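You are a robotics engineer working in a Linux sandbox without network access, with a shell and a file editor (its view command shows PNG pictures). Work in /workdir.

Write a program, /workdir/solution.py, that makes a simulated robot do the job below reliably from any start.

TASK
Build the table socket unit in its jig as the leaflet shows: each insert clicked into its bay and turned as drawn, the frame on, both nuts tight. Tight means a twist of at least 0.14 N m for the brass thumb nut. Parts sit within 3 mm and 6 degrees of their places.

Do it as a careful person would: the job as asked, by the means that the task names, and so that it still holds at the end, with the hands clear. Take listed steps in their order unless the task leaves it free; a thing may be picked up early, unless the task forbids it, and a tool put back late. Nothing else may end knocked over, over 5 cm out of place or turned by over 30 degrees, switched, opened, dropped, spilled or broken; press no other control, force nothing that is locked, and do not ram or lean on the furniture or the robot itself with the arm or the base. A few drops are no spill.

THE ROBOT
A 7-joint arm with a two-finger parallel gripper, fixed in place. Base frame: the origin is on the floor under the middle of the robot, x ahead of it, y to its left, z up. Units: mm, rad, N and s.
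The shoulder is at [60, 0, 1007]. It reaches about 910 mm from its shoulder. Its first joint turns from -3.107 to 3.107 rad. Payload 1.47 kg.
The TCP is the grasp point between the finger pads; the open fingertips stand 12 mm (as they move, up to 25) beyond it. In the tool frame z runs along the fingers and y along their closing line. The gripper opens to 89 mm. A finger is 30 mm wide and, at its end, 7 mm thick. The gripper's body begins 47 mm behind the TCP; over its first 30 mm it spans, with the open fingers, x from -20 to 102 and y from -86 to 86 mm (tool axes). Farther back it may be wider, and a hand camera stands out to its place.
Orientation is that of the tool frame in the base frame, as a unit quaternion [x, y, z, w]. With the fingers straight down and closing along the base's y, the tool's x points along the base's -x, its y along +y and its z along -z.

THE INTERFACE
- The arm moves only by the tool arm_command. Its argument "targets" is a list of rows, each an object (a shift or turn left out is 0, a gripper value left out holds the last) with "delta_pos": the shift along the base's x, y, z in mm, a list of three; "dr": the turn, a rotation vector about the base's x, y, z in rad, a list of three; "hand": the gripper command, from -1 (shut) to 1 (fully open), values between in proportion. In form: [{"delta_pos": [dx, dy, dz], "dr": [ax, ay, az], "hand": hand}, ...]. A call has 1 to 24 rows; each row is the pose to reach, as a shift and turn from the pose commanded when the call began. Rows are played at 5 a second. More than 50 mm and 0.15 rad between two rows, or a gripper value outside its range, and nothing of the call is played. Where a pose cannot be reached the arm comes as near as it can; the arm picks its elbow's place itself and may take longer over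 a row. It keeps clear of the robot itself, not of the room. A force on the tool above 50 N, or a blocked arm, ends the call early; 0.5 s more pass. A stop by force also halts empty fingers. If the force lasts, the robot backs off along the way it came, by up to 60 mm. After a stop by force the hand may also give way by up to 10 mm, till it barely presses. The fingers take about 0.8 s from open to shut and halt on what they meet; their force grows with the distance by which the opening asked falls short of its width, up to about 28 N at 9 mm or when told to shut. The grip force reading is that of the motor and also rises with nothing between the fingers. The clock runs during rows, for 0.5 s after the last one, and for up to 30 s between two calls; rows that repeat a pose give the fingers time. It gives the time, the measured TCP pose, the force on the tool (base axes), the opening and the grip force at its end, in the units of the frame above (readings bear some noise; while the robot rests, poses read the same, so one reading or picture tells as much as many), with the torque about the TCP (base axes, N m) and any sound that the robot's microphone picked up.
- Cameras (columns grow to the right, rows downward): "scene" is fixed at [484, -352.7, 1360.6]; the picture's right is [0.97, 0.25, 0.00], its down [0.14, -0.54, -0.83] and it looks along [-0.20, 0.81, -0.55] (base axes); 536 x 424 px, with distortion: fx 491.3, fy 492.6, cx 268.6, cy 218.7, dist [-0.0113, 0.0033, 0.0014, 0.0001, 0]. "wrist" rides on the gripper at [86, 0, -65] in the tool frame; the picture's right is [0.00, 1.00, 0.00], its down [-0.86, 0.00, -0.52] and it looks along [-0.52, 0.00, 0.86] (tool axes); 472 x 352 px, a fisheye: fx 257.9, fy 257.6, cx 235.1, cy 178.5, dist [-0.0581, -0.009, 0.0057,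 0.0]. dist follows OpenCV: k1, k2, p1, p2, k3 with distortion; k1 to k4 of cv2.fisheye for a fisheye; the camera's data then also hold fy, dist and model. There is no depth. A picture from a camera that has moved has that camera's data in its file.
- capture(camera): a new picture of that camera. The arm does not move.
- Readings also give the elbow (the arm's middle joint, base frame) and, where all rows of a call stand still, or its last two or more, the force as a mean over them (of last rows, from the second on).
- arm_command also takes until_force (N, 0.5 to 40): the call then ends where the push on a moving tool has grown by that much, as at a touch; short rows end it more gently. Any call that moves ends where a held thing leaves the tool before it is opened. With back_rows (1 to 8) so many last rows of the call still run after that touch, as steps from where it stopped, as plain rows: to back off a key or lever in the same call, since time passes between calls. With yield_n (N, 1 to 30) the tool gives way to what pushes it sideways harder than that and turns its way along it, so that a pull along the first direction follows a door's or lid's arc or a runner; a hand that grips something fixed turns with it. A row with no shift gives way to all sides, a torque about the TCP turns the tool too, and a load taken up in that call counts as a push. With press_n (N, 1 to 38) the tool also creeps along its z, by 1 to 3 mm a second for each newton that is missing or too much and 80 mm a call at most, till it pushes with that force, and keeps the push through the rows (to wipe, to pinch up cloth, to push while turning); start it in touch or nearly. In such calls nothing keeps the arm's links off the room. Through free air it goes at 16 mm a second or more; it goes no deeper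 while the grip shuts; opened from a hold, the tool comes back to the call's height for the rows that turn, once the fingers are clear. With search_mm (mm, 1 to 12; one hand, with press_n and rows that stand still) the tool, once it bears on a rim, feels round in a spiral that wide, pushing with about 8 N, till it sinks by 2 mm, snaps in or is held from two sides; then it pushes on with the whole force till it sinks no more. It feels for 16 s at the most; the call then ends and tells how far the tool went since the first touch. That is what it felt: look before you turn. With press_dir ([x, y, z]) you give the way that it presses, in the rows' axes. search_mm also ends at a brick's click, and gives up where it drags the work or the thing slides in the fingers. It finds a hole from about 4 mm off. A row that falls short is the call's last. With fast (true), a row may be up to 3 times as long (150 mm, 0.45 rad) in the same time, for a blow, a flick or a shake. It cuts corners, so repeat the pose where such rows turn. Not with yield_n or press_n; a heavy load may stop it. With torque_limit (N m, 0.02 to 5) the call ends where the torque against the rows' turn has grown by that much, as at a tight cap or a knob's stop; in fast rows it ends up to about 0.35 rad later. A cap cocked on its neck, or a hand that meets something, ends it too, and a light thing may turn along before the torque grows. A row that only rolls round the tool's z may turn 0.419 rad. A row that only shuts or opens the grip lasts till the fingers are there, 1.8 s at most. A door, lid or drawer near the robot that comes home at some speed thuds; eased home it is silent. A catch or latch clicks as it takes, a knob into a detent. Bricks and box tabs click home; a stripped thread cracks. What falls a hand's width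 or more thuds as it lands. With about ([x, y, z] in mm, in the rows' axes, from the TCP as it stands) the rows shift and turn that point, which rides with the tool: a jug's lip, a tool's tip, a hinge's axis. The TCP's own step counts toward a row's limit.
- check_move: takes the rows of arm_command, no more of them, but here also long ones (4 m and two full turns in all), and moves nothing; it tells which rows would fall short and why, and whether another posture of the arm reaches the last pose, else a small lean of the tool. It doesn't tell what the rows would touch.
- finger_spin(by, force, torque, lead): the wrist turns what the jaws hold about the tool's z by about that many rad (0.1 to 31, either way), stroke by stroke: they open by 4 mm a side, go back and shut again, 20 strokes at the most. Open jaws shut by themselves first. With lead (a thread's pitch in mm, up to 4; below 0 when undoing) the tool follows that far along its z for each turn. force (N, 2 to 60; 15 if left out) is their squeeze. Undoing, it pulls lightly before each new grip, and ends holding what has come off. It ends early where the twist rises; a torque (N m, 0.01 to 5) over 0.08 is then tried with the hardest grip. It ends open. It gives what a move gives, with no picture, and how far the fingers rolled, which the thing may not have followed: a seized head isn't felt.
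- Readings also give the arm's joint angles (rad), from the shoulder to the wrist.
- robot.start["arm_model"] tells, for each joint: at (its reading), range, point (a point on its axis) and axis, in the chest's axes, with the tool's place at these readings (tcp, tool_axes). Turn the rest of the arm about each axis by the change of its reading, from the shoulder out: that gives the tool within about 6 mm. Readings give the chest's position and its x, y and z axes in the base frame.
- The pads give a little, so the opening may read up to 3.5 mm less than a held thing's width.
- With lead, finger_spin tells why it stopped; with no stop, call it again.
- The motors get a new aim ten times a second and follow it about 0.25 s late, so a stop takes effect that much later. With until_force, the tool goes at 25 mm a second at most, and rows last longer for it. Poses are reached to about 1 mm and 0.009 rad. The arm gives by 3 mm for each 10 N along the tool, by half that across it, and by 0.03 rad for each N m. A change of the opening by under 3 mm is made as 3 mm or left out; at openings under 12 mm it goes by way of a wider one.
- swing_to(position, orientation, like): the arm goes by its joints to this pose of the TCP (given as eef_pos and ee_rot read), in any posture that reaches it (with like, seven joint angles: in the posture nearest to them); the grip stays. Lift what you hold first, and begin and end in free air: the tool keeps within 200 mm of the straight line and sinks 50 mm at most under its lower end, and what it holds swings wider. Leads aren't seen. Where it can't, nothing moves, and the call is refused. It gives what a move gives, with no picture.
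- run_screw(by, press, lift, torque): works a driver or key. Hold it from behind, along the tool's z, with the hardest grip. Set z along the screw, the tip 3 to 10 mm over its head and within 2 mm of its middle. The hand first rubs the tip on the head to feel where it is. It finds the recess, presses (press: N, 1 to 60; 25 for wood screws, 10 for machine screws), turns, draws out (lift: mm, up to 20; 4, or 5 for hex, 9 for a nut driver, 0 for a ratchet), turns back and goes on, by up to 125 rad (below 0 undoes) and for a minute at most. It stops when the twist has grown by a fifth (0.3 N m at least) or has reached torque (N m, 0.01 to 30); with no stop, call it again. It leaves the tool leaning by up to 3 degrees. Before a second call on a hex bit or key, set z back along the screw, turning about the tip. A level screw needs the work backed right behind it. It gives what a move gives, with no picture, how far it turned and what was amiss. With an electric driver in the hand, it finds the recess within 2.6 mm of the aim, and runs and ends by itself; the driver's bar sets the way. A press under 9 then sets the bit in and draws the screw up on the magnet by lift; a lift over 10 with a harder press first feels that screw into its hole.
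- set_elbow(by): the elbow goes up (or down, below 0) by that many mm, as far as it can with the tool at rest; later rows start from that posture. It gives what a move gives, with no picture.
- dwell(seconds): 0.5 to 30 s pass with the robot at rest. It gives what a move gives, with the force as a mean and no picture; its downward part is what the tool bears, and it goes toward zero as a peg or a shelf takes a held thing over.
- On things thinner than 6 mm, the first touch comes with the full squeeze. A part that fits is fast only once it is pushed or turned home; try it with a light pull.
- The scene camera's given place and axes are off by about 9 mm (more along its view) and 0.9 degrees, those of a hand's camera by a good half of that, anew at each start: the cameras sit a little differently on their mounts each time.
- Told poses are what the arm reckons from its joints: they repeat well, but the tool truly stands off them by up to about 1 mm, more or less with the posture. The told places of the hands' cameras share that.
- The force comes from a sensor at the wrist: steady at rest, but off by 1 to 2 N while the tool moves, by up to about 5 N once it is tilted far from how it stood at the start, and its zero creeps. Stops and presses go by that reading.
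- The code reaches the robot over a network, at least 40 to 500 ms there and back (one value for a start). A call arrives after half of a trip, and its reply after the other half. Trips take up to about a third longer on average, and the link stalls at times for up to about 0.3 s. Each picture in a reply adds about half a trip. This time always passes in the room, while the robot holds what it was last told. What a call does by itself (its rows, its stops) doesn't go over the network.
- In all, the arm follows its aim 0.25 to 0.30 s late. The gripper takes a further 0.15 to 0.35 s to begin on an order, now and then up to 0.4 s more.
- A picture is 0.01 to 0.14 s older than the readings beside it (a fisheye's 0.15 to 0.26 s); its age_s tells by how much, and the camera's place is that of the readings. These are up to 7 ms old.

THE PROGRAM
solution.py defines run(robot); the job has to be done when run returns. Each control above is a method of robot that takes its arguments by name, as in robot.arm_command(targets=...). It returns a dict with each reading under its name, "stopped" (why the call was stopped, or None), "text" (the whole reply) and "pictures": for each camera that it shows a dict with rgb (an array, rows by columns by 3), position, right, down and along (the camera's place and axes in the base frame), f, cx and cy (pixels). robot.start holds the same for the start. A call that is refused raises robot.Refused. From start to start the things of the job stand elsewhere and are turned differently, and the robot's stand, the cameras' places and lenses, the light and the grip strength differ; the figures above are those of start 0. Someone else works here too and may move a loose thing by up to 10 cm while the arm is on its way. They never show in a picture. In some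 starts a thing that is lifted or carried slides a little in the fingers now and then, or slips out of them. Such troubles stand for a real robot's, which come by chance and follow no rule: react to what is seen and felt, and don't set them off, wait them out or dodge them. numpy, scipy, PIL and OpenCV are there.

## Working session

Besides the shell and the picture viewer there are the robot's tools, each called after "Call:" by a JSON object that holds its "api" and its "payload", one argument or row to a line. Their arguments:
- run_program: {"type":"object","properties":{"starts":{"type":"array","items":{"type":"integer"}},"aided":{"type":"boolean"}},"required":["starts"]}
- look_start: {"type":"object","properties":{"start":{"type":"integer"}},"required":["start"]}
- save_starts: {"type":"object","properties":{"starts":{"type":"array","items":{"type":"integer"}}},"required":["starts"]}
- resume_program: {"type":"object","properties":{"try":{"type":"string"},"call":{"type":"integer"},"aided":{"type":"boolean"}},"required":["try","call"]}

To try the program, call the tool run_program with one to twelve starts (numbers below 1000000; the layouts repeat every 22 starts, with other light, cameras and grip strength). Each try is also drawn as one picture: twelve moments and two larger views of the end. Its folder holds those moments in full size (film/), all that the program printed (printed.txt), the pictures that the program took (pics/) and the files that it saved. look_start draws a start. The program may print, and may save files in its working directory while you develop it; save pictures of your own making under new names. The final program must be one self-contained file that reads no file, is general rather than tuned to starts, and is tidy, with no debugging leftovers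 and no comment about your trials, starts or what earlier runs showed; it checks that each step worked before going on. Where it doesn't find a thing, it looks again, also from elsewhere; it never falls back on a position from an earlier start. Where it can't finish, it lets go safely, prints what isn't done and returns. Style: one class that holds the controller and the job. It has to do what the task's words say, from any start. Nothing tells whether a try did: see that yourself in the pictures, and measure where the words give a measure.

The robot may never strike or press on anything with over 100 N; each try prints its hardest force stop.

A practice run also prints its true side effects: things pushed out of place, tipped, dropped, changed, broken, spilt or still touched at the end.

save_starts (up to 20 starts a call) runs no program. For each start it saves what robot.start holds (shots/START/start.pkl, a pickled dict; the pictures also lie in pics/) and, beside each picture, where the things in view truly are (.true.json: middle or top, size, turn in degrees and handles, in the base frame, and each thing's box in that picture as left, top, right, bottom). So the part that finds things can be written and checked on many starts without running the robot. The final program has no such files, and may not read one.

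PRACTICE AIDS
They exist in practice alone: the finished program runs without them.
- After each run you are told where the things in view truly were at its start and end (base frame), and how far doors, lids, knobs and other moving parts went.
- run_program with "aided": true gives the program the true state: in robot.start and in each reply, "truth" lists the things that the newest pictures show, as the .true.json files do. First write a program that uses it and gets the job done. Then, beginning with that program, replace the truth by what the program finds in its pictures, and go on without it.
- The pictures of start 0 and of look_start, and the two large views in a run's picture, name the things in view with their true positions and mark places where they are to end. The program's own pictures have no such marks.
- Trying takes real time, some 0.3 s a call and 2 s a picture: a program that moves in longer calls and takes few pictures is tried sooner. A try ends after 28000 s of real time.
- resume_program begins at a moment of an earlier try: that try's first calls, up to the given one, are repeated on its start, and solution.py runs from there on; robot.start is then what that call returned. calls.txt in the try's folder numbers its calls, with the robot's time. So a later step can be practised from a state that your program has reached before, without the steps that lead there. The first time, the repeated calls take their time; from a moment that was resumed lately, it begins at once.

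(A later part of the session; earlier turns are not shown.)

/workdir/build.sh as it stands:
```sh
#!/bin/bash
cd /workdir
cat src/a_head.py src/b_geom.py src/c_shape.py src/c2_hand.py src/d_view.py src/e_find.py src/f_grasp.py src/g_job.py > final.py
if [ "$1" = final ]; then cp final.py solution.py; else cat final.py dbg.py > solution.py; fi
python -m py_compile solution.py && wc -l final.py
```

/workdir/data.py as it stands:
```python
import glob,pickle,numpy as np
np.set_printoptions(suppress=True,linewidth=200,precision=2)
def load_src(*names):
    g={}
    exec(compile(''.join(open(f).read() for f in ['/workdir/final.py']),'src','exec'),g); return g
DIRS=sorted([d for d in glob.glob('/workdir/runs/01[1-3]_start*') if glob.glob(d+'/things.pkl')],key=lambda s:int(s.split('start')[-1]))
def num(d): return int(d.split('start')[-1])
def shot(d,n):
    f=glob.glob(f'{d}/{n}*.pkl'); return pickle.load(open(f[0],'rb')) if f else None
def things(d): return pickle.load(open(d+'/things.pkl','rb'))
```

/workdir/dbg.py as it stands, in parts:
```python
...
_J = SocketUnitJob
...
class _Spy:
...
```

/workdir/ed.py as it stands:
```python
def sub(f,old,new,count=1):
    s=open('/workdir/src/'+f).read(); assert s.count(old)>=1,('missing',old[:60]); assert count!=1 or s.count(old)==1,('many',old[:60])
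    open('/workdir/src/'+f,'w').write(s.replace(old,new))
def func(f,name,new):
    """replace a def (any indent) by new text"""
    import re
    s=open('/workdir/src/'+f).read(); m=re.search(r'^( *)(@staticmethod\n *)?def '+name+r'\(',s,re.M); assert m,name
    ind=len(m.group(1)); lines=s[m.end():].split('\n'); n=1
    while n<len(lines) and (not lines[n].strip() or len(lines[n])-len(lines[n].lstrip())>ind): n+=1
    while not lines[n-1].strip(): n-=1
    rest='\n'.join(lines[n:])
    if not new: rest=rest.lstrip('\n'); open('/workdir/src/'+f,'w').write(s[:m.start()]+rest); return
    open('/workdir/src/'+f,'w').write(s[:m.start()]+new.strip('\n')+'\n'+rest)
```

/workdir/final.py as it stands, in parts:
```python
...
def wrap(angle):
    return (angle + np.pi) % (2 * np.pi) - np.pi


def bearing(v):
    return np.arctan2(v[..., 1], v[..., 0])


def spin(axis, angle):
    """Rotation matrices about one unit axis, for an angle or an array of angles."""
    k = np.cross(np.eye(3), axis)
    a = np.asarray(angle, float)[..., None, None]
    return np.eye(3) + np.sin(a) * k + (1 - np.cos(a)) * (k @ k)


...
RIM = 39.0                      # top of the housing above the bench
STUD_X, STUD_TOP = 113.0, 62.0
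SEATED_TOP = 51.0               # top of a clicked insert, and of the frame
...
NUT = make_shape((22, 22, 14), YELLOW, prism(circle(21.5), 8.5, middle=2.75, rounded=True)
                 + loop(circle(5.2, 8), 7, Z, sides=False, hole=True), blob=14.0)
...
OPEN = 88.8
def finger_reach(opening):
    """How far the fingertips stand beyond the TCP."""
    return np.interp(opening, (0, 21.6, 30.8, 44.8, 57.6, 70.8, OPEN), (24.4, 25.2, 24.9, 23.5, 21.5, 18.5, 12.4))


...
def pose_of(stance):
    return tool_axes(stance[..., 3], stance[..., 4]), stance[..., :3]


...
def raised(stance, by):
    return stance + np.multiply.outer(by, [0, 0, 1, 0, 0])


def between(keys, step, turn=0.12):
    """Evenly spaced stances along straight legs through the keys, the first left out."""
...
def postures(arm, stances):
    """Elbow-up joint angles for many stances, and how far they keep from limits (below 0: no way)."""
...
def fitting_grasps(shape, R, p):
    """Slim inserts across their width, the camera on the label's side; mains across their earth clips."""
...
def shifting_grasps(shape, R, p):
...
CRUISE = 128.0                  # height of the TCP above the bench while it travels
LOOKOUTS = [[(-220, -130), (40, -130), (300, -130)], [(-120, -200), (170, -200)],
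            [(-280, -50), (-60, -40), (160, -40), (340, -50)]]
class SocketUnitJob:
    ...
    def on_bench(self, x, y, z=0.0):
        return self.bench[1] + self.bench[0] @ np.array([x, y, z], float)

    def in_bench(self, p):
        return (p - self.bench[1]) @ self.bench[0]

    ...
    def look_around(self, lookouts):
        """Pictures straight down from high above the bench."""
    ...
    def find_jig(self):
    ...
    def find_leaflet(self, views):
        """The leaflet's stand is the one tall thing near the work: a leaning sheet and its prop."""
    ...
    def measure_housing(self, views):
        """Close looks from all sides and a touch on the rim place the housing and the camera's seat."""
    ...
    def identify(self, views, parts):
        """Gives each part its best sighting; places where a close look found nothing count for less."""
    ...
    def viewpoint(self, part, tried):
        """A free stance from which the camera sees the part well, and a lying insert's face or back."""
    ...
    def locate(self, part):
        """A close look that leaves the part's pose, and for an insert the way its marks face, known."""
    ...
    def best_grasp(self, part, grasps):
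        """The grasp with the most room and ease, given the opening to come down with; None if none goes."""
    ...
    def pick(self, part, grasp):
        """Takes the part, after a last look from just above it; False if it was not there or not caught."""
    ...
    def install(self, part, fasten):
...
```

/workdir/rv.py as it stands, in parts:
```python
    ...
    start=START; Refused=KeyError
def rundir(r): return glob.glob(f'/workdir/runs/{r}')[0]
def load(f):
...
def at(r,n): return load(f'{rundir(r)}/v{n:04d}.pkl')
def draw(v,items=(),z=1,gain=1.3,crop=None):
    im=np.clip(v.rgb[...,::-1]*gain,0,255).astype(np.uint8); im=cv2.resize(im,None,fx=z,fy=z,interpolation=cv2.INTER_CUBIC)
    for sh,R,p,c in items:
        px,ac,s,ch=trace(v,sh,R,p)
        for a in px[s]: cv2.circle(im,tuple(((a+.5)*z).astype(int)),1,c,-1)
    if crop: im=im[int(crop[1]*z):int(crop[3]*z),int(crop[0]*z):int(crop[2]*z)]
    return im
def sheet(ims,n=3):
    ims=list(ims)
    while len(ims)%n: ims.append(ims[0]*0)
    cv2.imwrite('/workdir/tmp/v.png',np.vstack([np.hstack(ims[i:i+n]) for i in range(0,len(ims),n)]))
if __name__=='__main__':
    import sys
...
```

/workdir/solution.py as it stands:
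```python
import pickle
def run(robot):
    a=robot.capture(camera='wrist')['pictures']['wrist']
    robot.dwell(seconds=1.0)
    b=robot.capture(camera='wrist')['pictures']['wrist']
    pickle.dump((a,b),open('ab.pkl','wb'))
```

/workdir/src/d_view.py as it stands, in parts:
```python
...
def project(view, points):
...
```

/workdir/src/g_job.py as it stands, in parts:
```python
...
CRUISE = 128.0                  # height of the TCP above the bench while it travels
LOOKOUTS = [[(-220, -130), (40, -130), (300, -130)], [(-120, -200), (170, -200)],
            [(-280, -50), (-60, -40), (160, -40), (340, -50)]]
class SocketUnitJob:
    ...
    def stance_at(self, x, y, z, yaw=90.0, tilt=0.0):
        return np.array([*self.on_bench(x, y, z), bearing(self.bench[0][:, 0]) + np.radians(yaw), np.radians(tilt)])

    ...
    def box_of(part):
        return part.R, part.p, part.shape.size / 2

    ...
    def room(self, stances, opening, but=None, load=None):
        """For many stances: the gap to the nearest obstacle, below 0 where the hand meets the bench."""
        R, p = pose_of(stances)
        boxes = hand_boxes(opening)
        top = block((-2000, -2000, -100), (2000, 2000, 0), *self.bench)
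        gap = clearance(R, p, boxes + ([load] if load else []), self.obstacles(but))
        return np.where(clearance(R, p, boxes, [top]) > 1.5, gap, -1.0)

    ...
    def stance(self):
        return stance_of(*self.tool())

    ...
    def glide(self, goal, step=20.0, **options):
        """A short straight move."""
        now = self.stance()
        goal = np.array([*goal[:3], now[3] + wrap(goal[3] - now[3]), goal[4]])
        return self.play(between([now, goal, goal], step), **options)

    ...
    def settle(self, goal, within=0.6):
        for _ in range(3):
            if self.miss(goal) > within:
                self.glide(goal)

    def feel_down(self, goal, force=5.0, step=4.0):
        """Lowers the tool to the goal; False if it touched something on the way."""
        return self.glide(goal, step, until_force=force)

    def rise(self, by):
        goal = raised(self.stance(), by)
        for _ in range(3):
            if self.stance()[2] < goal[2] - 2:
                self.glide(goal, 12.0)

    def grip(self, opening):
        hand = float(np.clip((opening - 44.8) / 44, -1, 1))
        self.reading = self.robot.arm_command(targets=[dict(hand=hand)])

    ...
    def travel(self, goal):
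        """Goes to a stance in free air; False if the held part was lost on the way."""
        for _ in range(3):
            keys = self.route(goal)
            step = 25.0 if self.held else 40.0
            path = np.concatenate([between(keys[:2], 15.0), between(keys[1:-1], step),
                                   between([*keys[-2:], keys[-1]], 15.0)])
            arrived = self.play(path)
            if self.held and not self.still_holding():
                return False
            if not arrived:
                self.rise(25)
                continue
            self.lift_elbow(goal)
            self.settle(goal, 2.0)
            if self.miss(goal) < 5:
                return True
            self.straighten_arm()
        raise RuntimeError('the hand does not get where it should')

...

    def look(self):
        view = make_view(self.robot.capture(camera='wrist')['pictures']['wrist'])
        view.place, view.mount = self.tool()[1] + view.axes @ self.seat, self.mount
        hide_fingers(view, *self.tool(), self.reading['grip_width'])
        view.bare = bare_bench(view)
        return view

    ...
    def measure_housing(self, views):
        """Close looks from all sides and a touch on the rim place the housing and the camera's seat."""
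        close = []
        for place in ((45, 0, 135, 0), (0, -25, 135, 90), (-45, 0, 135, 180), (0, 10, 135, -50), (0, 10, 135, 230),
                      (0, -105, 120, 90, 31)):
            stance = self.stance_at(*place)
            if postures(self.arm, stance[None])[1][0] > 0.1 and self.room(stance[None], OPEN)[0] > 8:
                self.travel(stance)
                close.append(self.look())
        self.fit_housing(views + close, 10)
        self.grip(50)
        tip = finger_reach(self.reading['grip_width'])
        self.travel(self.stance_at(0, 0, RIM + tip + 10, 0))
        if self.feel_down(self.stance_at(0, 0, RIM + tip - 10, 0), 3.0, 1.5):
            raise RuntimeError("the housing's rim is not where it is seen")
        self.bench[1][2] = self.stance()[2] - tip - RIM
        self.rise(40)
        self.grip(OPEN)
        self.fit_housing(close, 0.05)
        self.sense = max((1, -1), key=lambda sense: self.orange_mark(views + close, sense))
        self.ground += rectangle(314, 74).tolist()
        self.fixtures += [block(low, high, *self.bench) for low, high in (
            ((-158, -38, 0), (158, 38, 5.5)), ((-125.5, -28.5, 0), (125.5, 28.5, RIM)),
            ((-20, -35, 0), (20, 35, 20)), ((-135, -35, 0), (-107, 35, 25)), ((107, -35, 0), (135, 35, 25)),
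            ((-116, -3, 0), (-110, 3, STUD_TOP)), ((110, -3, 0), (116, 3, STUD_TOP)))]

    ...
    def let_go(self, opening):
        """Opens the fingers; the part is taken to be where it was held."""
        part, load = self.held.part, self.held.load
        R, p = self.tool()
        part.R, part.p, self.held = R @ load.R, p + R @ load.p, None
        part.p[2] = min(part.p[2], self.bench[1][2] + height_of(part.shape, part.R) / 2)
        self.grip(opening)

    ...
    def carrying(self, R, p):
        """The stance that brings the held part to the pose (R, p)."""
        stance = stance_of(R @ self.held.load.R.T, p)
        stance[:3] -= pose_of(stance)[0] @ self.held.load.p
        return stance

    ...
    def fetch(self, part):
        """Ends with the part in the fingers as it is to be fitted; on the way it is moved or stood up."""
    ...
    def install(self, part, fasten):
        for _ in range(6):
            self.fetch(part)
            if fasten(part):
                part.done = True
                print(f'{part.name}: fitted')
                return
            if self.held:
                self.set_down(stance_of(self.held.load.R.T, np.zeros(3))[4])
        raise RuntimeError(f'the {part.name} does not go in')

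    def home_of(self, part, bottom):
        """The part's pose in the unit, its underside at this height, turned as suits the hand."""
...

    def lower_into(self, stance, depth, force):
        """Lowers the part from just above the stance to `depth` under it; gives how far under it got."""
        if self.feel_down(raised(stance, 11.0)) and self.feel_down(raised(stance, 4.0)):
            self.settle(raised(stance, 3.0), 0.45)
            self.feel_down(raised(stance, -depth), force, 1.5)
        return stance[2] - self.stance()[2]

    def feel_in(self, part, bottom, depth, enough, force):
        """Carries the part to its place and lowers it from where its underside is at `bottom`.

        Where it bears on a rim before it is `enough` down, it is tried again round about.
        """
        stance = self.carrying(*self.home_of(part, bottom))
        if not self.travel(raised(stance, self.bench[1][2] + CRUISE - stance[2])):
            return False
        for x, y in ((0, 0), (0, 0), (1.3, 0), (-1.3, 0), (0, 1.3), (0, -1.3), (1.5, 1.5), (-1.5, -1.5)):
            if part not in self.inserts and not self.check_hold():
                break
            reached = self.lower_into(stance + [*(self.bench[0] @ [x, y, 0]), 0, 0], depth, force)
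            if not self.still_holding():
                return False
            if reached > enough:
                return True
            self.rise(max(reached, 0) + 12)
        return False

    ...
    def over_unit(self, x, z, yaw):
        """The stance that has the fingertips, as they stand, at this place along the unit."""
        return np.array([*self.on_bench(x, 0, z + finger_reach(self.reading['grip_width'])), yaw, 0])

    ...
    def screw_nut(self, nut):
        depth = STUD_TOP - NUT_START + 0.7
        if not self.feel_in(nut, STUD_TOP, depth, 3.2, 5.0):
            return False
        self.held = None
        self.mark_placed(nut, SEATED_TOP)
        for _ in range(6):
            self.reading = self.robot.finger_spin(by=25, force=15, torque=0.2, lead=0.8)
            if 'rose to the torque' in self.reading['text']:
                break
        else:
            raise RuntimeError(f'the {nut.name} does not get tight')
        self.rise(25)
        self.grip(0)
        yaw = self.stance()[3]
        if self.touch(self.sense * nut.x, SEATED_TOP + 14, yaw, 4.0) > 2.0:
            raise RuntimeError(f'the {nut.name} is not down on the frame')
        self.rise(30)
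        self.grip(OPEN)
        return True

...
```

```bash
cd /workdir && cat > tmp/e1.py <<'E'
import sys; sys.path.insert(0,'/workdir')
from ed import *
G='g_job.py'
sub(G,"""    def look(self):
        view =""","""    def look(self):
        self.reading = self.robot.dwell(seconds=0.5)
        view =""")
sub(G,"""    def rise(self, by):""",'''    def sink(self, goal, force):
        """Lowers the tool, giving way sideways, till it bears on something with about this force.

        Gives how far above the goal it ends.
        """
        free, borne = np.array(self.reading['force']), 0
        self.feel_down(goal, force, 1.5)
        for _ in range(14):
            push, now = self.reading['force'] - free, self.stance()
            borne += push[2] > 0.6 * force
            if now[2] < goal[2] + 1.2 or borne == 2 or self.has_slipped():
                break
            down = min(0.3 * (force - push[2]), now[2] - goal[2])
            self.glide(np.array([*(now[:3] + [*(0.2 * push[:2]), -down]), *goal[3:]]))
        return self.stance()[2] - goal[2]

    def rise(self, by):''')
func(G,'still_holding','''
    def has_slipped(self):
        return bool(self.held) and (abs(self.reading['grip_width'] - self.held.width + 1) > 4.5
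                                    or 'left the tool' in self.reading['text'])

    def still_holding(self):
        """False, with the part taken to be somewhere under the hand, once it has left the fingers."""
        if self.has_slipped():
            self.let_go(OPEN)
        return bool(self.held)
''')
func(G,'lower_into','''
    def lower_into(self, stance, depth, force):
        """Lowers the part from just above the stance to `depth` under it; gives how far under it got."""
        if self.feel_down(raised(stance, 11.0)) and self.feel_down(raised(stance, 4.0)):
            self.settle(raised(stance, 3.0), 0.45)
        if not self.has_slipped():
            self.sink(raised(stance, -depth), force)
        return stance[2] - self.stance()[2]
''')
func(G,'touch','''
    def touch(self, x, z, yaw, force, depth=4.0):
        """Feels for a top that should be at height z; gives how far it stands proud."""
        level = self.over_unit(x, z, yaw)
        self.feel_down(raised(level, depth + 1), force)
        return self.sink(raised(level, -depth), force) - depth
''')
sub(G,"""        tip = finger_reach(self.reading['grip_width'])
        self.travel(self.stance_at(0, 0, RIM + tip + 10, 0))
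        if self.feel_down(self.stance_at(0, 0, RIM + tip - 10, 0), 3.0, 1.5):
            raise RuntimeError("the housing's rim is not where it is seen")
        self.bench[1][2] = self.stance()[2] - tip - RIM
""","""        yaw = bearing(self.bench[0][:, 0])
        self.travel(self.over_unit(0, RIM + 15, yaw))
        proud = self.touch(0, RIM, yaw, 4.0, 10.0)
        if abs(proud) > 8.5:
            raise RuntimeError("the housing's rim is not where it is seen")
        self.bench[1][2] += proud
""")
sub(G,"depth, 3.2, 5.0)","depth, 5.0, 6.0)")
sub(G,"""            if 'rose to the torque' in self.reading['text']:
                break
""","""            if 'rose to the torque' in self.reading['text']:
                break
            if 'nothing' in self.reading['text']:
                nut.placed = False
                self.rise(40)
                self.grip(OPEN)
                return False
""")
E
python tmp/e1.py && ./build.sh && grep -n "left the tool" runs/016_start1/log.txt | head -3 | cut -c1-250
```

```text
1414 final.py
45:     <39 arm_command> [596.3, 296.2, 867.4] [-0.1, 0.3, 0.0] 23.9 ['heard: thud', 'stopped in row 10: the held thing left the tool; the commanded pose is now the measured one']
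58:     <49 arm_command> [617.7, 303.8, 852.7] [0.1, 0.6, -0.2] 6.1 ['stopped in row 5: the held thing left the tool; the commanded pose is now the measured one']
101:     <95 arm_command> [521.5, 263.2, 816.2] [0.0, -0.1, 1.1] 26.2 ['stopped in row 2: the held thing left the tool; the commanded pose is now the measured one']
```

```bash
cd /workdir && cat > mkdrop.py <<'E'

def run(robot):
    job = _J(_Spy(robot)); rng = np.random.default_rng(int(abs(robot.start['pictures']['wrist']['f']) * 1000) % 9973)
    job.find_jig(); views = job.look_around(LOOKOUTS[0]); job.find_leaflet(views); job.measure_housing(views)
    job.identify(views, job.parts + [job.board])
    k = int(rng.integers(0, 3))
    for part in job.inserts[:k]: job.install(part, job.seat_insert)
    order = [job.nuts[0]] + list(rng.permutation(np.array(job.inserts[k:] + [job.nuts[1]], object))) + [job.frame]
    notes = []
    for part in order:
        try:
            for _ in range(3):
                job.locate(part)
                grasp = job.best_grasp(part, fitting_grasps(part.shape, part.R, part.p)) if part.R[2, 2] > .8 else None
                grasp = grasp or job.best_grasp(part, shifting_grasps(part.shape, part.R, part.p))
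                if grasp and job.pick(part, grasp): break
            else: continue
            x = rng.uniform(-140, 140) * (0.5 if part is job.frame else 1); y = rng.choice([-1, -1, 1]) * rng.uniform(0, 55)
            yaw = rng.uniform(20, 160) if part is not job.frame else rng.uniform(-30, 30)
            way = spin(Z, rng.uniform(0, 2 * np.pi))[:, 0] * [1, .6, 0]
            if not job.travel(job.stance_at(x - 50 * way[0], y - 50 * way[1], CRUISE, yaw)): continue
            d = job.bench[0] @ way
            job.reading = job.robot.arm_command(targets=[dict(delta_pos=(d * s).tolist(), hand=1.0) for s in (20, 40, 60)])
            job.let_go(OPEN); part.p = job.on_bench(x, y, 20); part.R = np.eye(3); at = part.p.copy()
            tried = []; ns = []
            for _ in range(4):
                st = job.viewpoint(part, tried + [t + [0, 0, 0, s, 0] for t in tried for s in (.5, -.5)]); tried.append(st)
                job.travel(st); job.look(); ns.append(job.robot.n)
            notes.append((part.name, at, ns)); pickle.dump(notes, open('notes.pkl', 'wb'))
            T = [t for t in job.robot.last['truth'] if t['name'].split()[-1] == part.name.split()[-1] and (part.shape is NUT or t['name'] == part.name)]
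            if T:
                t = min(T, key=lambda t: np.linalg.norm(t['centre'] - at)); part.p = np.array(t['centre']); part.R = spin(Z, np.radians(t['yaw'])); part.placed = True
                print(part.name, job.in_bench(at).round(0), job.in_bench(part.p).round(0), t['tilt'])
        except (RuntimeError, robot.Refused) as e: print('trouble', part.name, e)
E
cat final.py dbg.py mkdrop.py > solution.py; python -m py_compile solution.py
```

```text
(no output)
```

Call:
{"api": "run_program", "payload": {
  "starts": [4,5,9,10,12],
  "aided": true
}}

```text
start 4: the program ran to its end; ended at 642 s after 304 calls; force stops 0; side effects: none; picture: runs/018_start4/film.png
truly, at the start (base frame, mm): face frame middle [363.0, 412.0, 746.0], turned -46.0 degrees; white mains insert middle [317.0, 351.0, 756.0], turned 162.0 degrees; black charging insert middle [514.0, 269.0, 751.0], turned -44.0 degrees; blue network insert middle [247.0, 616.0, 751.0], turned -72.0 degrees; yellow video insert middle [303.0, 684.0, 751.0], turned -156.0 degrees; green audio insert middle [347.0, 618.0, 751.0], turned -151.0 degrees; red mains insert middle [692.0, 154.0, 756.0], turned -30.0 degrees; brass thumb nut middle [491.0, 539.0, 747.0], turned 80.0 degrees; brass thumb nut middle [480.0, 164.0, 747.0], turned -17.0 degrees; socket housing middle [470.0, 456.0, 773.0], turned -45.0 degrees; nut board middle [665.0, 304.0, 747.0], turned -45.0 degrees
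truly, at the end (base frame, mm): face frame middle [438.0, 515.0, 793.0], turned -19.0 degrees; white mains insert middle [443.0, 576.0, 756.0], turned 36.0 degrees; black charging insert middle [590.0, 294.0, 751.0], turned 56.0 degrees; blue network insert middle [443.0, 493.0, 786.0], turned 135.0 degrees; yellow video insert middle [408.0, 514.0, 786.0], turned 136.0 degrees; green audio insert middle [406.0, 361.0, 751.0], turned 41.0 degrees; red mains insert middle [521.0, 405.0, 775.0], turned 135.0 degrees; brass thumb nut middle [474.0, 443.0, 766.0], turned -8.0 degrees; brass thumb nut middle [482.0, 598.0, 752.0], turned 76.0 degrees; socket housing middle [470.0, 456.0, 773.0], turned -45.0 degrees; leaflet middle [616.0, 621.0, 873.0], turned -39.0 degrees; nut board middle [665.0, 304.0, 747.0], turned -45.0 degrees
red mains insert: fitted
left thumb nut [-108.   25.   20.] [-46.  72.   6.] 0
yellow video insert [-93. -29.  20.] [-65.  -4.  43.] 36
right thumb nut [ 8. 32. 20.] [11. -7. 25.] 180
white mains insert [-118.   47.   20.] [-106.   64.   15.] 0
black charging insert [113. -16.  20.] [198. -29.  10.] 90
blue network insert [13. 17. 20.] [-46.   4.  47.] 89
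green audio insert [ 12. -54.  20.] [  33. -114.   17.] 90
face frame [-64.  37.  20.] [-66.  18.  52.] 33

start 5: the program ran to its end; ended at 630 s after 304 calls; force stops 0; side effects: none; picture: runs/018_start5/film.png
truly, at the start (base frame, mm): face frame middle [342.0, 438.0, 746.0], turned -48.0 degrees; white mains insert middle [207.0, 763.0, 756.0], turned -44.0 degrees; black charging insert middle [427.0, 226.0, 751.0], turned 167.0 degrees; blue network insert middle [246.0, 644.0, 751.0], turned -138.0 degrees; yellow video insert middle [257.0, 395.0, 751.0], turned -152.0 degrees; green audio insert middle [149.0, 629.0, 751.0], turned -9.0 degrees; red mains insert middle [508.0, 305.0, 756.0], turned -32.0 degrees; brass thumb nut middle [492.0, 601.0, 747.0], turned -76.0 degrees; brass thumb nut middle [574.0, 454.0, 747.0], turned -9.0 degrees
truly, at the end (base frame, mm): face frame middle [402.0, 567.0, 783.0], turned -22.0 degrees; white mains insert middle [374.0, 657.0, 756.0], turned 95.0 degrees; black charging insert middle [408.0, 300.0, 751.0], turned -33.0 degrees; blue network insert middle [512.0, 547.0, 751.0], turned 157.0 degrees; yellow video insert middle [384.0, 540.0, 780.0], turned 45.0 degrees; green audio insert middle [470.0, 540.0, 756.0], turned 69.0 degrees; red mains insert middle [487.0, 440.0, 775.0], turned -45.0 degrees; brass thumb nut middle [439.0, 477.0, 766.0], turned -50.0 degrees; brass thumb nut middle [404.0, 595.0, 747.0], turned -77.0 degrees; socket housing middle [435.0, 492.0, 773.0], turned -45.0 degrees; leaflet middle [613.0, 697.0, 873.0], turned -43.0 degrees; nut board middle [629.0, 339.0, 747.0], turned -45.0 degrees
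red mains insert: fitted
left thumb nut [-108.   25.   20.] [-99.  51.   6.] 0
yellow video insert [-93. -29.  20.] [-72. -10.  41.] 90
right thumb nut [ 8. 32. 20.] [13. -8. 25.] 180
white mains insert [-118.   47.   20.] [-160.   73.   15.] 0
black charging insert [113. -16.  20.] [ 116. -155.   10.] 90
blue network insert [13. 17. 20.] [15. 93. 10.] 90
green audio insert [ 12. -54.  20.] [  18. -105.   17.] 82
face frame [-64.  37.  20.] [-77.  29.  42.] 33

start 9: the program ran to its end; ended at 668 s after 322 calls; force stops 0; side effects: none; picture: runs/018_start9/film.png
truly, at the start (base frame, mm): face frame middle [299.0, 377.0, 746.0], turned -35.0 degrees; white mains insert middle [262.0, 287.0, 756.0], turned -131.0 degrees; black charging insert middle [463.0, 199.0, 751.0], turned -128.0 degrees; blue network insert middle [276.0, 728.0, 751.0], turned 118.0 degrees; yellow video insert middle [211.0, 540.0, 751.0], turned -105.0 degrees; green audio insert middle [402.0, 586.0, 751.0], turned -146.0 degrees; red mains insert middle [698.0, 329.0, 756.0], turned 148.0 degrees; brass thumb nut middle [696.0, 188.0, 747.0], turned -164.0 degrees; brass thumb nut middle [567.0, 215.0, 747.0], turned -117.0 degrees
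truly, at the end (base frame, mm): face frame middle [394.0, 487.0, 796.0], turned 163.0 degrees; white mains insert middle [409.0, 536.0, 764.0], turned -152.0 degrees; black charging insert middle [557.0, 274.0, 751.0], turned -143.0 degrees; blue network insert middle [441.0, 422.0, 791.0], turned 45.0 degrees; yellow video insert middle [378.0, 454.0, 789.0], turned 45.0 degrees; green audio insert middle [319.0, 287.0, 751.0], turned -152.0 degrees; red mains insert middle [486.0, 369.0, 775.0], turned 135.0 degrees; brass thumb nut middle [419.0, 421.0, 770.0], turned 53.0 degrees; brass thumb nut middle [402.0, 559.0, 747.0], turned -151.0 degrees; socket housing middle [435.0, 421.0, 773.0], turned -45.0 degrees; leaflet middle [573.0, 658.0, 873.0], turned -43.0 degrees; nut board middle [629.0, 269.0, 747.0], turned -45.0 degrees
red mains insert: fitted
left thumb nut [-108.   25.   20.] [-121.   74.    7.] 180
yellow video insert [-93. -29.  20.] [-64. -17.  49.] 96
right thumb nut [ 8. 32. 20.] [-11. -11.  30.] 90
white mains insert [-118.   47.   20.] [-100.   63.   24.] 27
black charging insert [113. -16.  20.] [190. -18.  11.] 90
blue network insert [13. 17. 20.] [ 5.  2. 51.] 109
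green audio insert [ 12. -54.  20.] [  13. -177.   11.] 90
face frame [-64.  37.  20.] [-76.  18.  56.] 23

start 10: the program ran to its end; ended at 664 s after 301 calls; force stops 0; side effects: none; picture: runs/018_start10/film.png
truly, at the start (base frame, mm): face frame middle [251.0, 381.0, 746.0], turned 119.0 degrees; white mains insert middle [154.0, 629.0, 756.0], turned -159.0 degrees; black charging insert middle [464.0, 300.0, 751.0], turned -57.0 degrees; blue network insert middle [0.0, 671.0, 751.0], turned 156.0 degrees; yellow video insert middle [444.0, 578.0, 751.0], turned -124.0 degrees; green audio insert middle [200.0, 811.0, 751.0], turned -33.0 degrees; red mains insert middle [488.0, 231.0, 756.0], turned -55.0 degrees; brass thumb nut middle [367.0, 266.0, 747.0], turned 41.0 degrees; brass thumb nut middle [570.0, 505.0, 747.0], turned -143.0 degrees; leaking brown cell middle [689.0, 124.0, 762.0], turned -45.0 degrees; cell rest middle [689.0, 124.0, 750.0], turned -45.0 degrees; nut board middle [523.0, 375.0, 747.0], turned -45.0 degrees
truly, at the end (base frame, mm): face frame middle [297.0, 603.0, 773.0], turned -19.0 degrees; white mains insert middle [305.0, 696.0, 756.0], turned -23.0 degrees; black charging insert middle [332.0, 374.0, 751.0], turned 126.0 degrees; blue network insert middle [328.0, 518.0, 790.0], turned 42.0 degrees; yellow video insert middle [234.0, 544.0, 762.0], turned -143.0 degrees; green audio insert middle [336.0, 428.0, 756.0], turned -141.0 degrees; red mains insert middle [380.0, 475.0, 775.0], turned -45.0 degrees; brass thumb nut middle [297.0, 638.0, 747.0], turned 53.0 degrees; brass thumb nut middle [454.0, 640.0, 751.0], turned 46.0 degrees; socket housing middle [329.0,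 527.0, 773.0], turned -45.0 degrees; leaflet middle [455.0, 784.0, 873.0], turned -43.0 degrees; nut board middle [523.0, 375.0, 747.0], turned -45.0 degrees
red mains insert: fitted
left thumb nut [-108.   25.   20.] [-96.  50.   7.] 0
yellow video insert [-93. -29.  20.] [-79. -55.  22.] 90
right thumb nut [ 8. 32. 20.] [-96.  50.   7.] 0
white mains insert [-118.   47.   20.] [-122.   72.   22.] 21
black charging insert [113. -16.  20.] [ 110. -105.   11.] 90
blue network insert [13. 17. 20.] [ 5. -7. 50.] 28
green audio insert [ 12. -54.  20.] [ 75. -65.  16.] 0
face frame [-64.  37.  20.] [-77.  31.  33.] 30

start 12: the program ran to its end; ended at 640 s after 308 calls; force stops 0; side effects: none; picture: runs/018_start12/film.png
truly, at the start (base frame, mm): face frame middle [83.0, 435.0, 746.0], turned 134.0 degrees; white mains insert middle [307.0, 619.0, 756.0], turned 171.0 degrees; black charging insert middle [614.0, 259.0, 751.0], turned 7.0 degrees; blue network insert middle [197.0, 713.0, 751.0], turned -67.0 degrees; yellow video insert middle [113.0, 587.0, 751.0], turned -78.0 degrees; green audio insert middle [230.0, 433.0, 751.0], turned 23.0 degrees; red mains insert middle [265.0, 364.0, 756.0], turned 175.0 degrees; brass thumb nut middle [293.0, 217.0, 747.0], turned -68.0 degrees; brass thumb nut middle [515.0, 398.0, 747.0], turned -41.0 degrees; nut board middle [488.0, 339.0, 747.0], turned -45.0 degrees; leaking brown cell middle [654.0, 88.0, 762.0], turned -45.0 degrees; cell rest middle [654.0, 88.0, 750.0], turned -45.0 degrees; socket housing middle [293.0, 491.0, 773.0], turned -45.0 degrees
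truly, at the end (base frame, mm): face frame middle [307.0, 575.0, 777.0], turned -10.0 degrees; white mains insert middle [283.0, 585.0, 759.0], turned -141.0 degrees; black charging insert middle [424.0, 216.0, 756.0], turned -118.0 degrees; blue network insert middle [275.0, 511.0, 786.0], turned -141.0 degrees; yellow video insert middle [242.0, 538.0, 780.0], turned -131.0 degrees; green audio insert middle [284.0, 336.0, 751.0], turned -81.0 degrees; red mains insert middle [345.0, 440.0, 775.0], turned -45.0 degrees; brass thumb nut middle [232.0, 651.0, 747.0], turned 44.0 degrees; brass thumb nut middle [321.0, 467.0, 766.0], turned 21.0 degrees; socket housing middle [294.0, 492.0, 773.0], turned -45.0 degrees; leaflet middle [465.0, 687.0, 873.0], turned -46.0 degrees; nut board middle [488.0, 339.0, 747.0], turned -45.0 degrees
red mains insert: fitted
left thumb nut [-108.   25.   20.] [-155.   70.    6.] 180
yellow video insert [-93. -29.  20.] [-73.  -5.  40.] 90
right thumb nut [ 8. 32. 20.] [38.  2. 25.] 180
white mains insert [-118.   47.   20.] [-72.  59.  18.] 7
black charging insert [113. -16.  20.] [ 287. -104.   15.] 180
blue network insert [13. 17. 20.] [-27.   1.  45.] 90
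green audio insert [ 12. -54.  20.] [ 104. -117.   10.] 90
face frame [-64.  37.  20.] [-48.  69.  36.] 14
```

```bash
cd /workdir && cat > drops.py <<'E'
from rv import *
def samples(pat='018*'):
    for d in sorted(glob.glob('/workdir/runs/'+pat)):
        for name,at_,ns in pickle.load(open(d+'/notes.pkl','rb')):
            yield d,name,at_,ns
def get(d,name,at_,ns):
    L=[load(f'{d}/v{n:04d}.pkl') for n in ns]; job=L[0][0]; part=[p for p in job.parts if p.name==name][0]
    T={tuple(t['centre']):t for _,_,tr in L for t in tr if (t['name']==name or 'nut' in name and t['name']=='brass thumb nut')}
    others=[p.p for p in job.nuts if p is not part and p.p is not None] if 'nut' in name else []
    T=[t for t in T.values() if all(np.linalg.norm(np.array(t['centre'])-o)>8 for o in others)]
    t=min(T,key=lambda t:np.linalg.norm(t['centre']-at_)) if T else None
    return job,part,[v for _,v,_ in L],t
def crop(v,p,items=(),r=45,z=2.5):
    c=project(v,np.array(p,float)); im=draw(v,items,z=z,gain=1.2); im=cv2.copyMakeBorder(im,400,400,400,400,0)
    x,y=np.clip((c*z).astype(int),-200,[472*z+200,352*z+200]).astype(int)+400; h=int(r*z); return im[y-h:y+h,x-h:x+h].copy()
if __name__=='__main__':
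    ims=[]
    for s in samples():
        if 'nut' in s[1]:
            job,part,V,t=get(*s)
            if t:
                for v in V: ims.append(crop(v,t['centre'],r=28,z=4))
                cv2.putText(ims[-4],f"{t['tilt']} {job.in_bench(np.array(t['centre'])).round()}",(2,14),0,.5,(0,255,255),1)
    sheet(ims,8)
E
python drops.py
```

```text
(no output)
```

View /workdir/tmp/v.png

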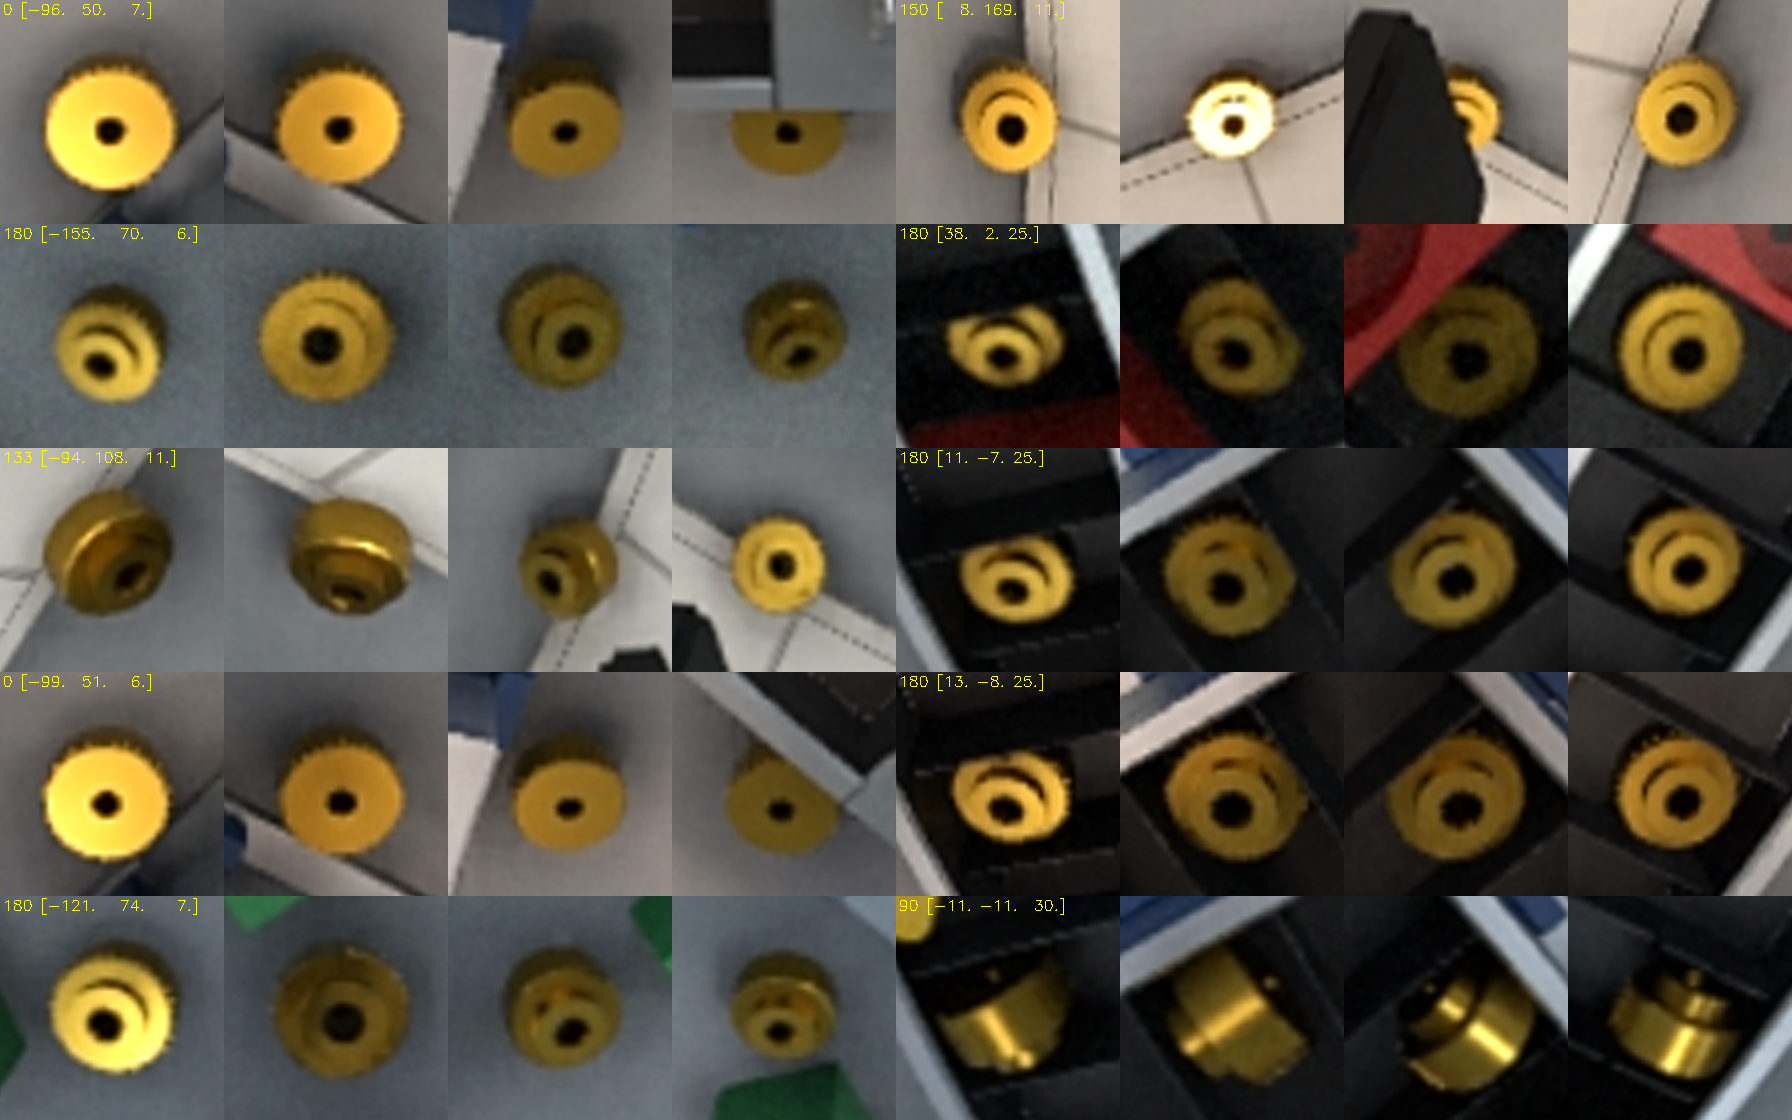

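```bash
cd /workdir && cat > tmp/e2.py <<'E'
import sys; sys.path.insert(0,'/workdir')
from ed import *
G='g_job.py'
func(G,'route','''
    def length_of(self, keys):
        """A way's length; with a part in the fingers, what lies over the unit counts fourfold."""
        x, y, _ = self.in_bench(between(keys, 5.0, np.inf)[:, :3]).T
        return len(x) + 3 * bool(self.held) * np.sum((np.abs(x) < 150) & (np.abs(y) < 60))

    def route(self, goal):
        """Key stances from here to the goal: up, across (round the unit or leaflet if need be) and down."""
        ends = [self.stance(), goal.copy()]
        for end in ends:
            outward = bearing(end[:3] - self.arm.points[0])
            end[3] = outward + wrap(end[3] - outward)
        load, heights = None, [CRUISE, CRUISE + 60]
        if self.held:
            R, middle, half = self.box_of(self.held.load)
            load = R, middle + SLIDE / 2 * Z, half + SLIDE / 2 * np.abs(R[2])
            heights.insert(0, CARRY + max(np.abs(up @ R) @ half - up @ middle for up in pose_of(np.array(ends))[0][:, 2]))
        best = (-np.inf, None)
        for height, slant in product(heights, (1, 0)):
            ways = []
            for end in ends:
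                top = raised(end, max(self.bench[1][2] + height - end[2], 0))
                x, y, z = self.in_bench(top[:3])
                ways.append([[top, np.array([*self.on_bench(*by, z), end[3], slant * end[4]])]
                             for by in ((x, y), (x, -80), (x, 75), (np.clip(x, -100, 150), -80))])
            routes = [np.array([ends[0], *out, *back[::-1], ends[1]]) for out, back in product(*ways)]
            for keys in sorted(routes, key=self.length_of):
                path = between(keys[1:-1], 25.0)
                joints, ease = postures(self.arm, path)
                smooth = len(path) < 2 or np.abs(np.diff(joints, axis=0)).max() < 0.6
                gap = self.room(path, self.reading['grip_width'], load=load).min()
                merit = min(gap, 100 * ease.min()) if smooth else -50.0
                if merit > 3:
                    return keys
                best = max(best, (merit, keys), key=lambda way: way[0])
        if best[0] < -8:
            raise RuntimeError('there is no clear way for the hand')
        return best[1]
''')
sub('f_grasp.py',"""LOOKOUTS =""","""CARRY = 50.0                    # height of a carried part's underside: above anything that lies about
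SLIDE = 10.0                    # how far a part may have slid down in the fingers
LOOKOUTS =""")
sub(G,"self.travel(raised(stance, self.bench[1][2] + CRUISE - stance[2]))","self.travel(raised(stance, max(SEATED_TOP - bottom, 0) + SLIDE + 5))")
sub(G,"""        for _ in range(6):
            self.fetch(part)""","""        for _ in range(10):
            self.fetch(part)""")
E
python tmp/e2.py && ./build.sh && python - <<'E'
from rv import *
import time
for r,n in (('016_start2',363),('016_start2',335),('016_start3',369)):
    try: job,v,tr=at(r,n)
    except Exception as e: print(e); continue
    job.reading=dict(job.reading)
    part=job.held.part if job.held else None
    if part:
        st=job.carrying(*job.home_of(part,STUD_TOP)); 
        job.reading['eef_pos']=job.on_bench(250,-20,30).tolist()
        t=time.time(); k=job.route(raised(st,15)); print(np.column_stack([job.in_bench(k[:,:3]),k[:,3:]]),time.time()-t)
E
```

```text
Traceback (most recent call last):
  File "/workdir/tmp/e2.py", line 43, in <module>
    sub('f_grasp.py',"""LOOKOUTS =""","""CARRY = 50.0                    # height of a carried part's underside: above anything that lies about
    ~~~^^^^^^^^^^^^^^^^^^^^^^^^^^^^^^^^^^^^^^^^^^^^^^^^^^^^^^^^^^^^^^^^^^^^^^^^^^^^^^^^^^^^^^^^^^^^^^^^^^^^^^^^^^^^^^^^^^^^^^^^^^^^^^^^^^^^^^^^
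  File "/workdir/ed.py", line 2, in sub
    s=open('/workdir/src/'+f).read(); assert s.count(old)>=1,('missing',old[:60]); assert count!=1 or s.count(old)==1,('many',old[:60])
                                             ^^^^^^^^^^^^^^^
AssertionError: ('missing', 'LOOKOUTS =')
```

```bash
cd /workdir && sed -i "s/sub('f_grasp.py'/sub(G/" tmp/e2.py && python - <<'E'
s=open('/workdir/tmp/e2.py').read()
a=s.index("func(G,'route'"); b=s.index('sub(G,"""LOOKOUTS')
open('/workdir/tmp/e2.py','w').write(s[:a]+s[b:])
E
python tmp/e2.py && grep -c "def length_of" src/g_job.py && ./build.sh && python - <<'E'
from rv import *
import time
for r,n in (('016_start2',365),('016_start2',335),('016_start3',369)):
    try: job,v,tr=at(r,n)
    except Exception as e: print(e); continue
    job.reading=dict(job.reading)
    part=job.held.part if job.held else None
    if part:
        st=job.carrying(*job.home_of(part,STUD_TOP)); 
        job.reading['eef_pos']=job.on_bench(250,-20,30).tolist() if part.shape is NUT else job.on_bench(0,-150,25).tolist()
        t=time.time(); k=job.route(raised(st,15)); print(np.column_stack([job.in_bench(k[:,:3]),k[:,3:]]),time.time()-t)
E
```

```text
1
1425 final.py
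[[ 250.    -20.     30.      0.29    0.  ]
 [ 250.    -20.     78.94    0.29    0.  ]
 [ 150.    -80.     78.94    0.29    0.  ]
 [-100.    -80.    105.93    0.29    0.  ]
 [-113.03    0.09  105.93    0.29    0.  ]
 [-113.03    0.09  105.93    0.29    0.  ]] 0.01249551773071289
[[   0.   -150.     25.      1.57   -0.  ]
 [   0.   -150.     75.23    1.57   -0.  ]
 [   0.   -150.     75.23    1.57   -0.  ]
 [ -17.16  -80.    102.03    1.57    0.  ]
 [ -17.16    0.    102.03    1.57    0.  ]
 [ -17.16    0.    102.03    1.57    0.  ]] 0.011713504791259766
[[ 250.    -20.     30.      1.37    0.01]
 [ 250.    -20.     79.61    1.37    0.01]
 [ 150.    -80.     79.61    1.37    0.01]
 [-112.63  -80.    106.51    1.38    0.01]
 [-112.63   -0.55  106.51    1.38    0.01]
 [-112.63   -0.55  106.51    1.38    0.01]] 0.01191401481628418
```

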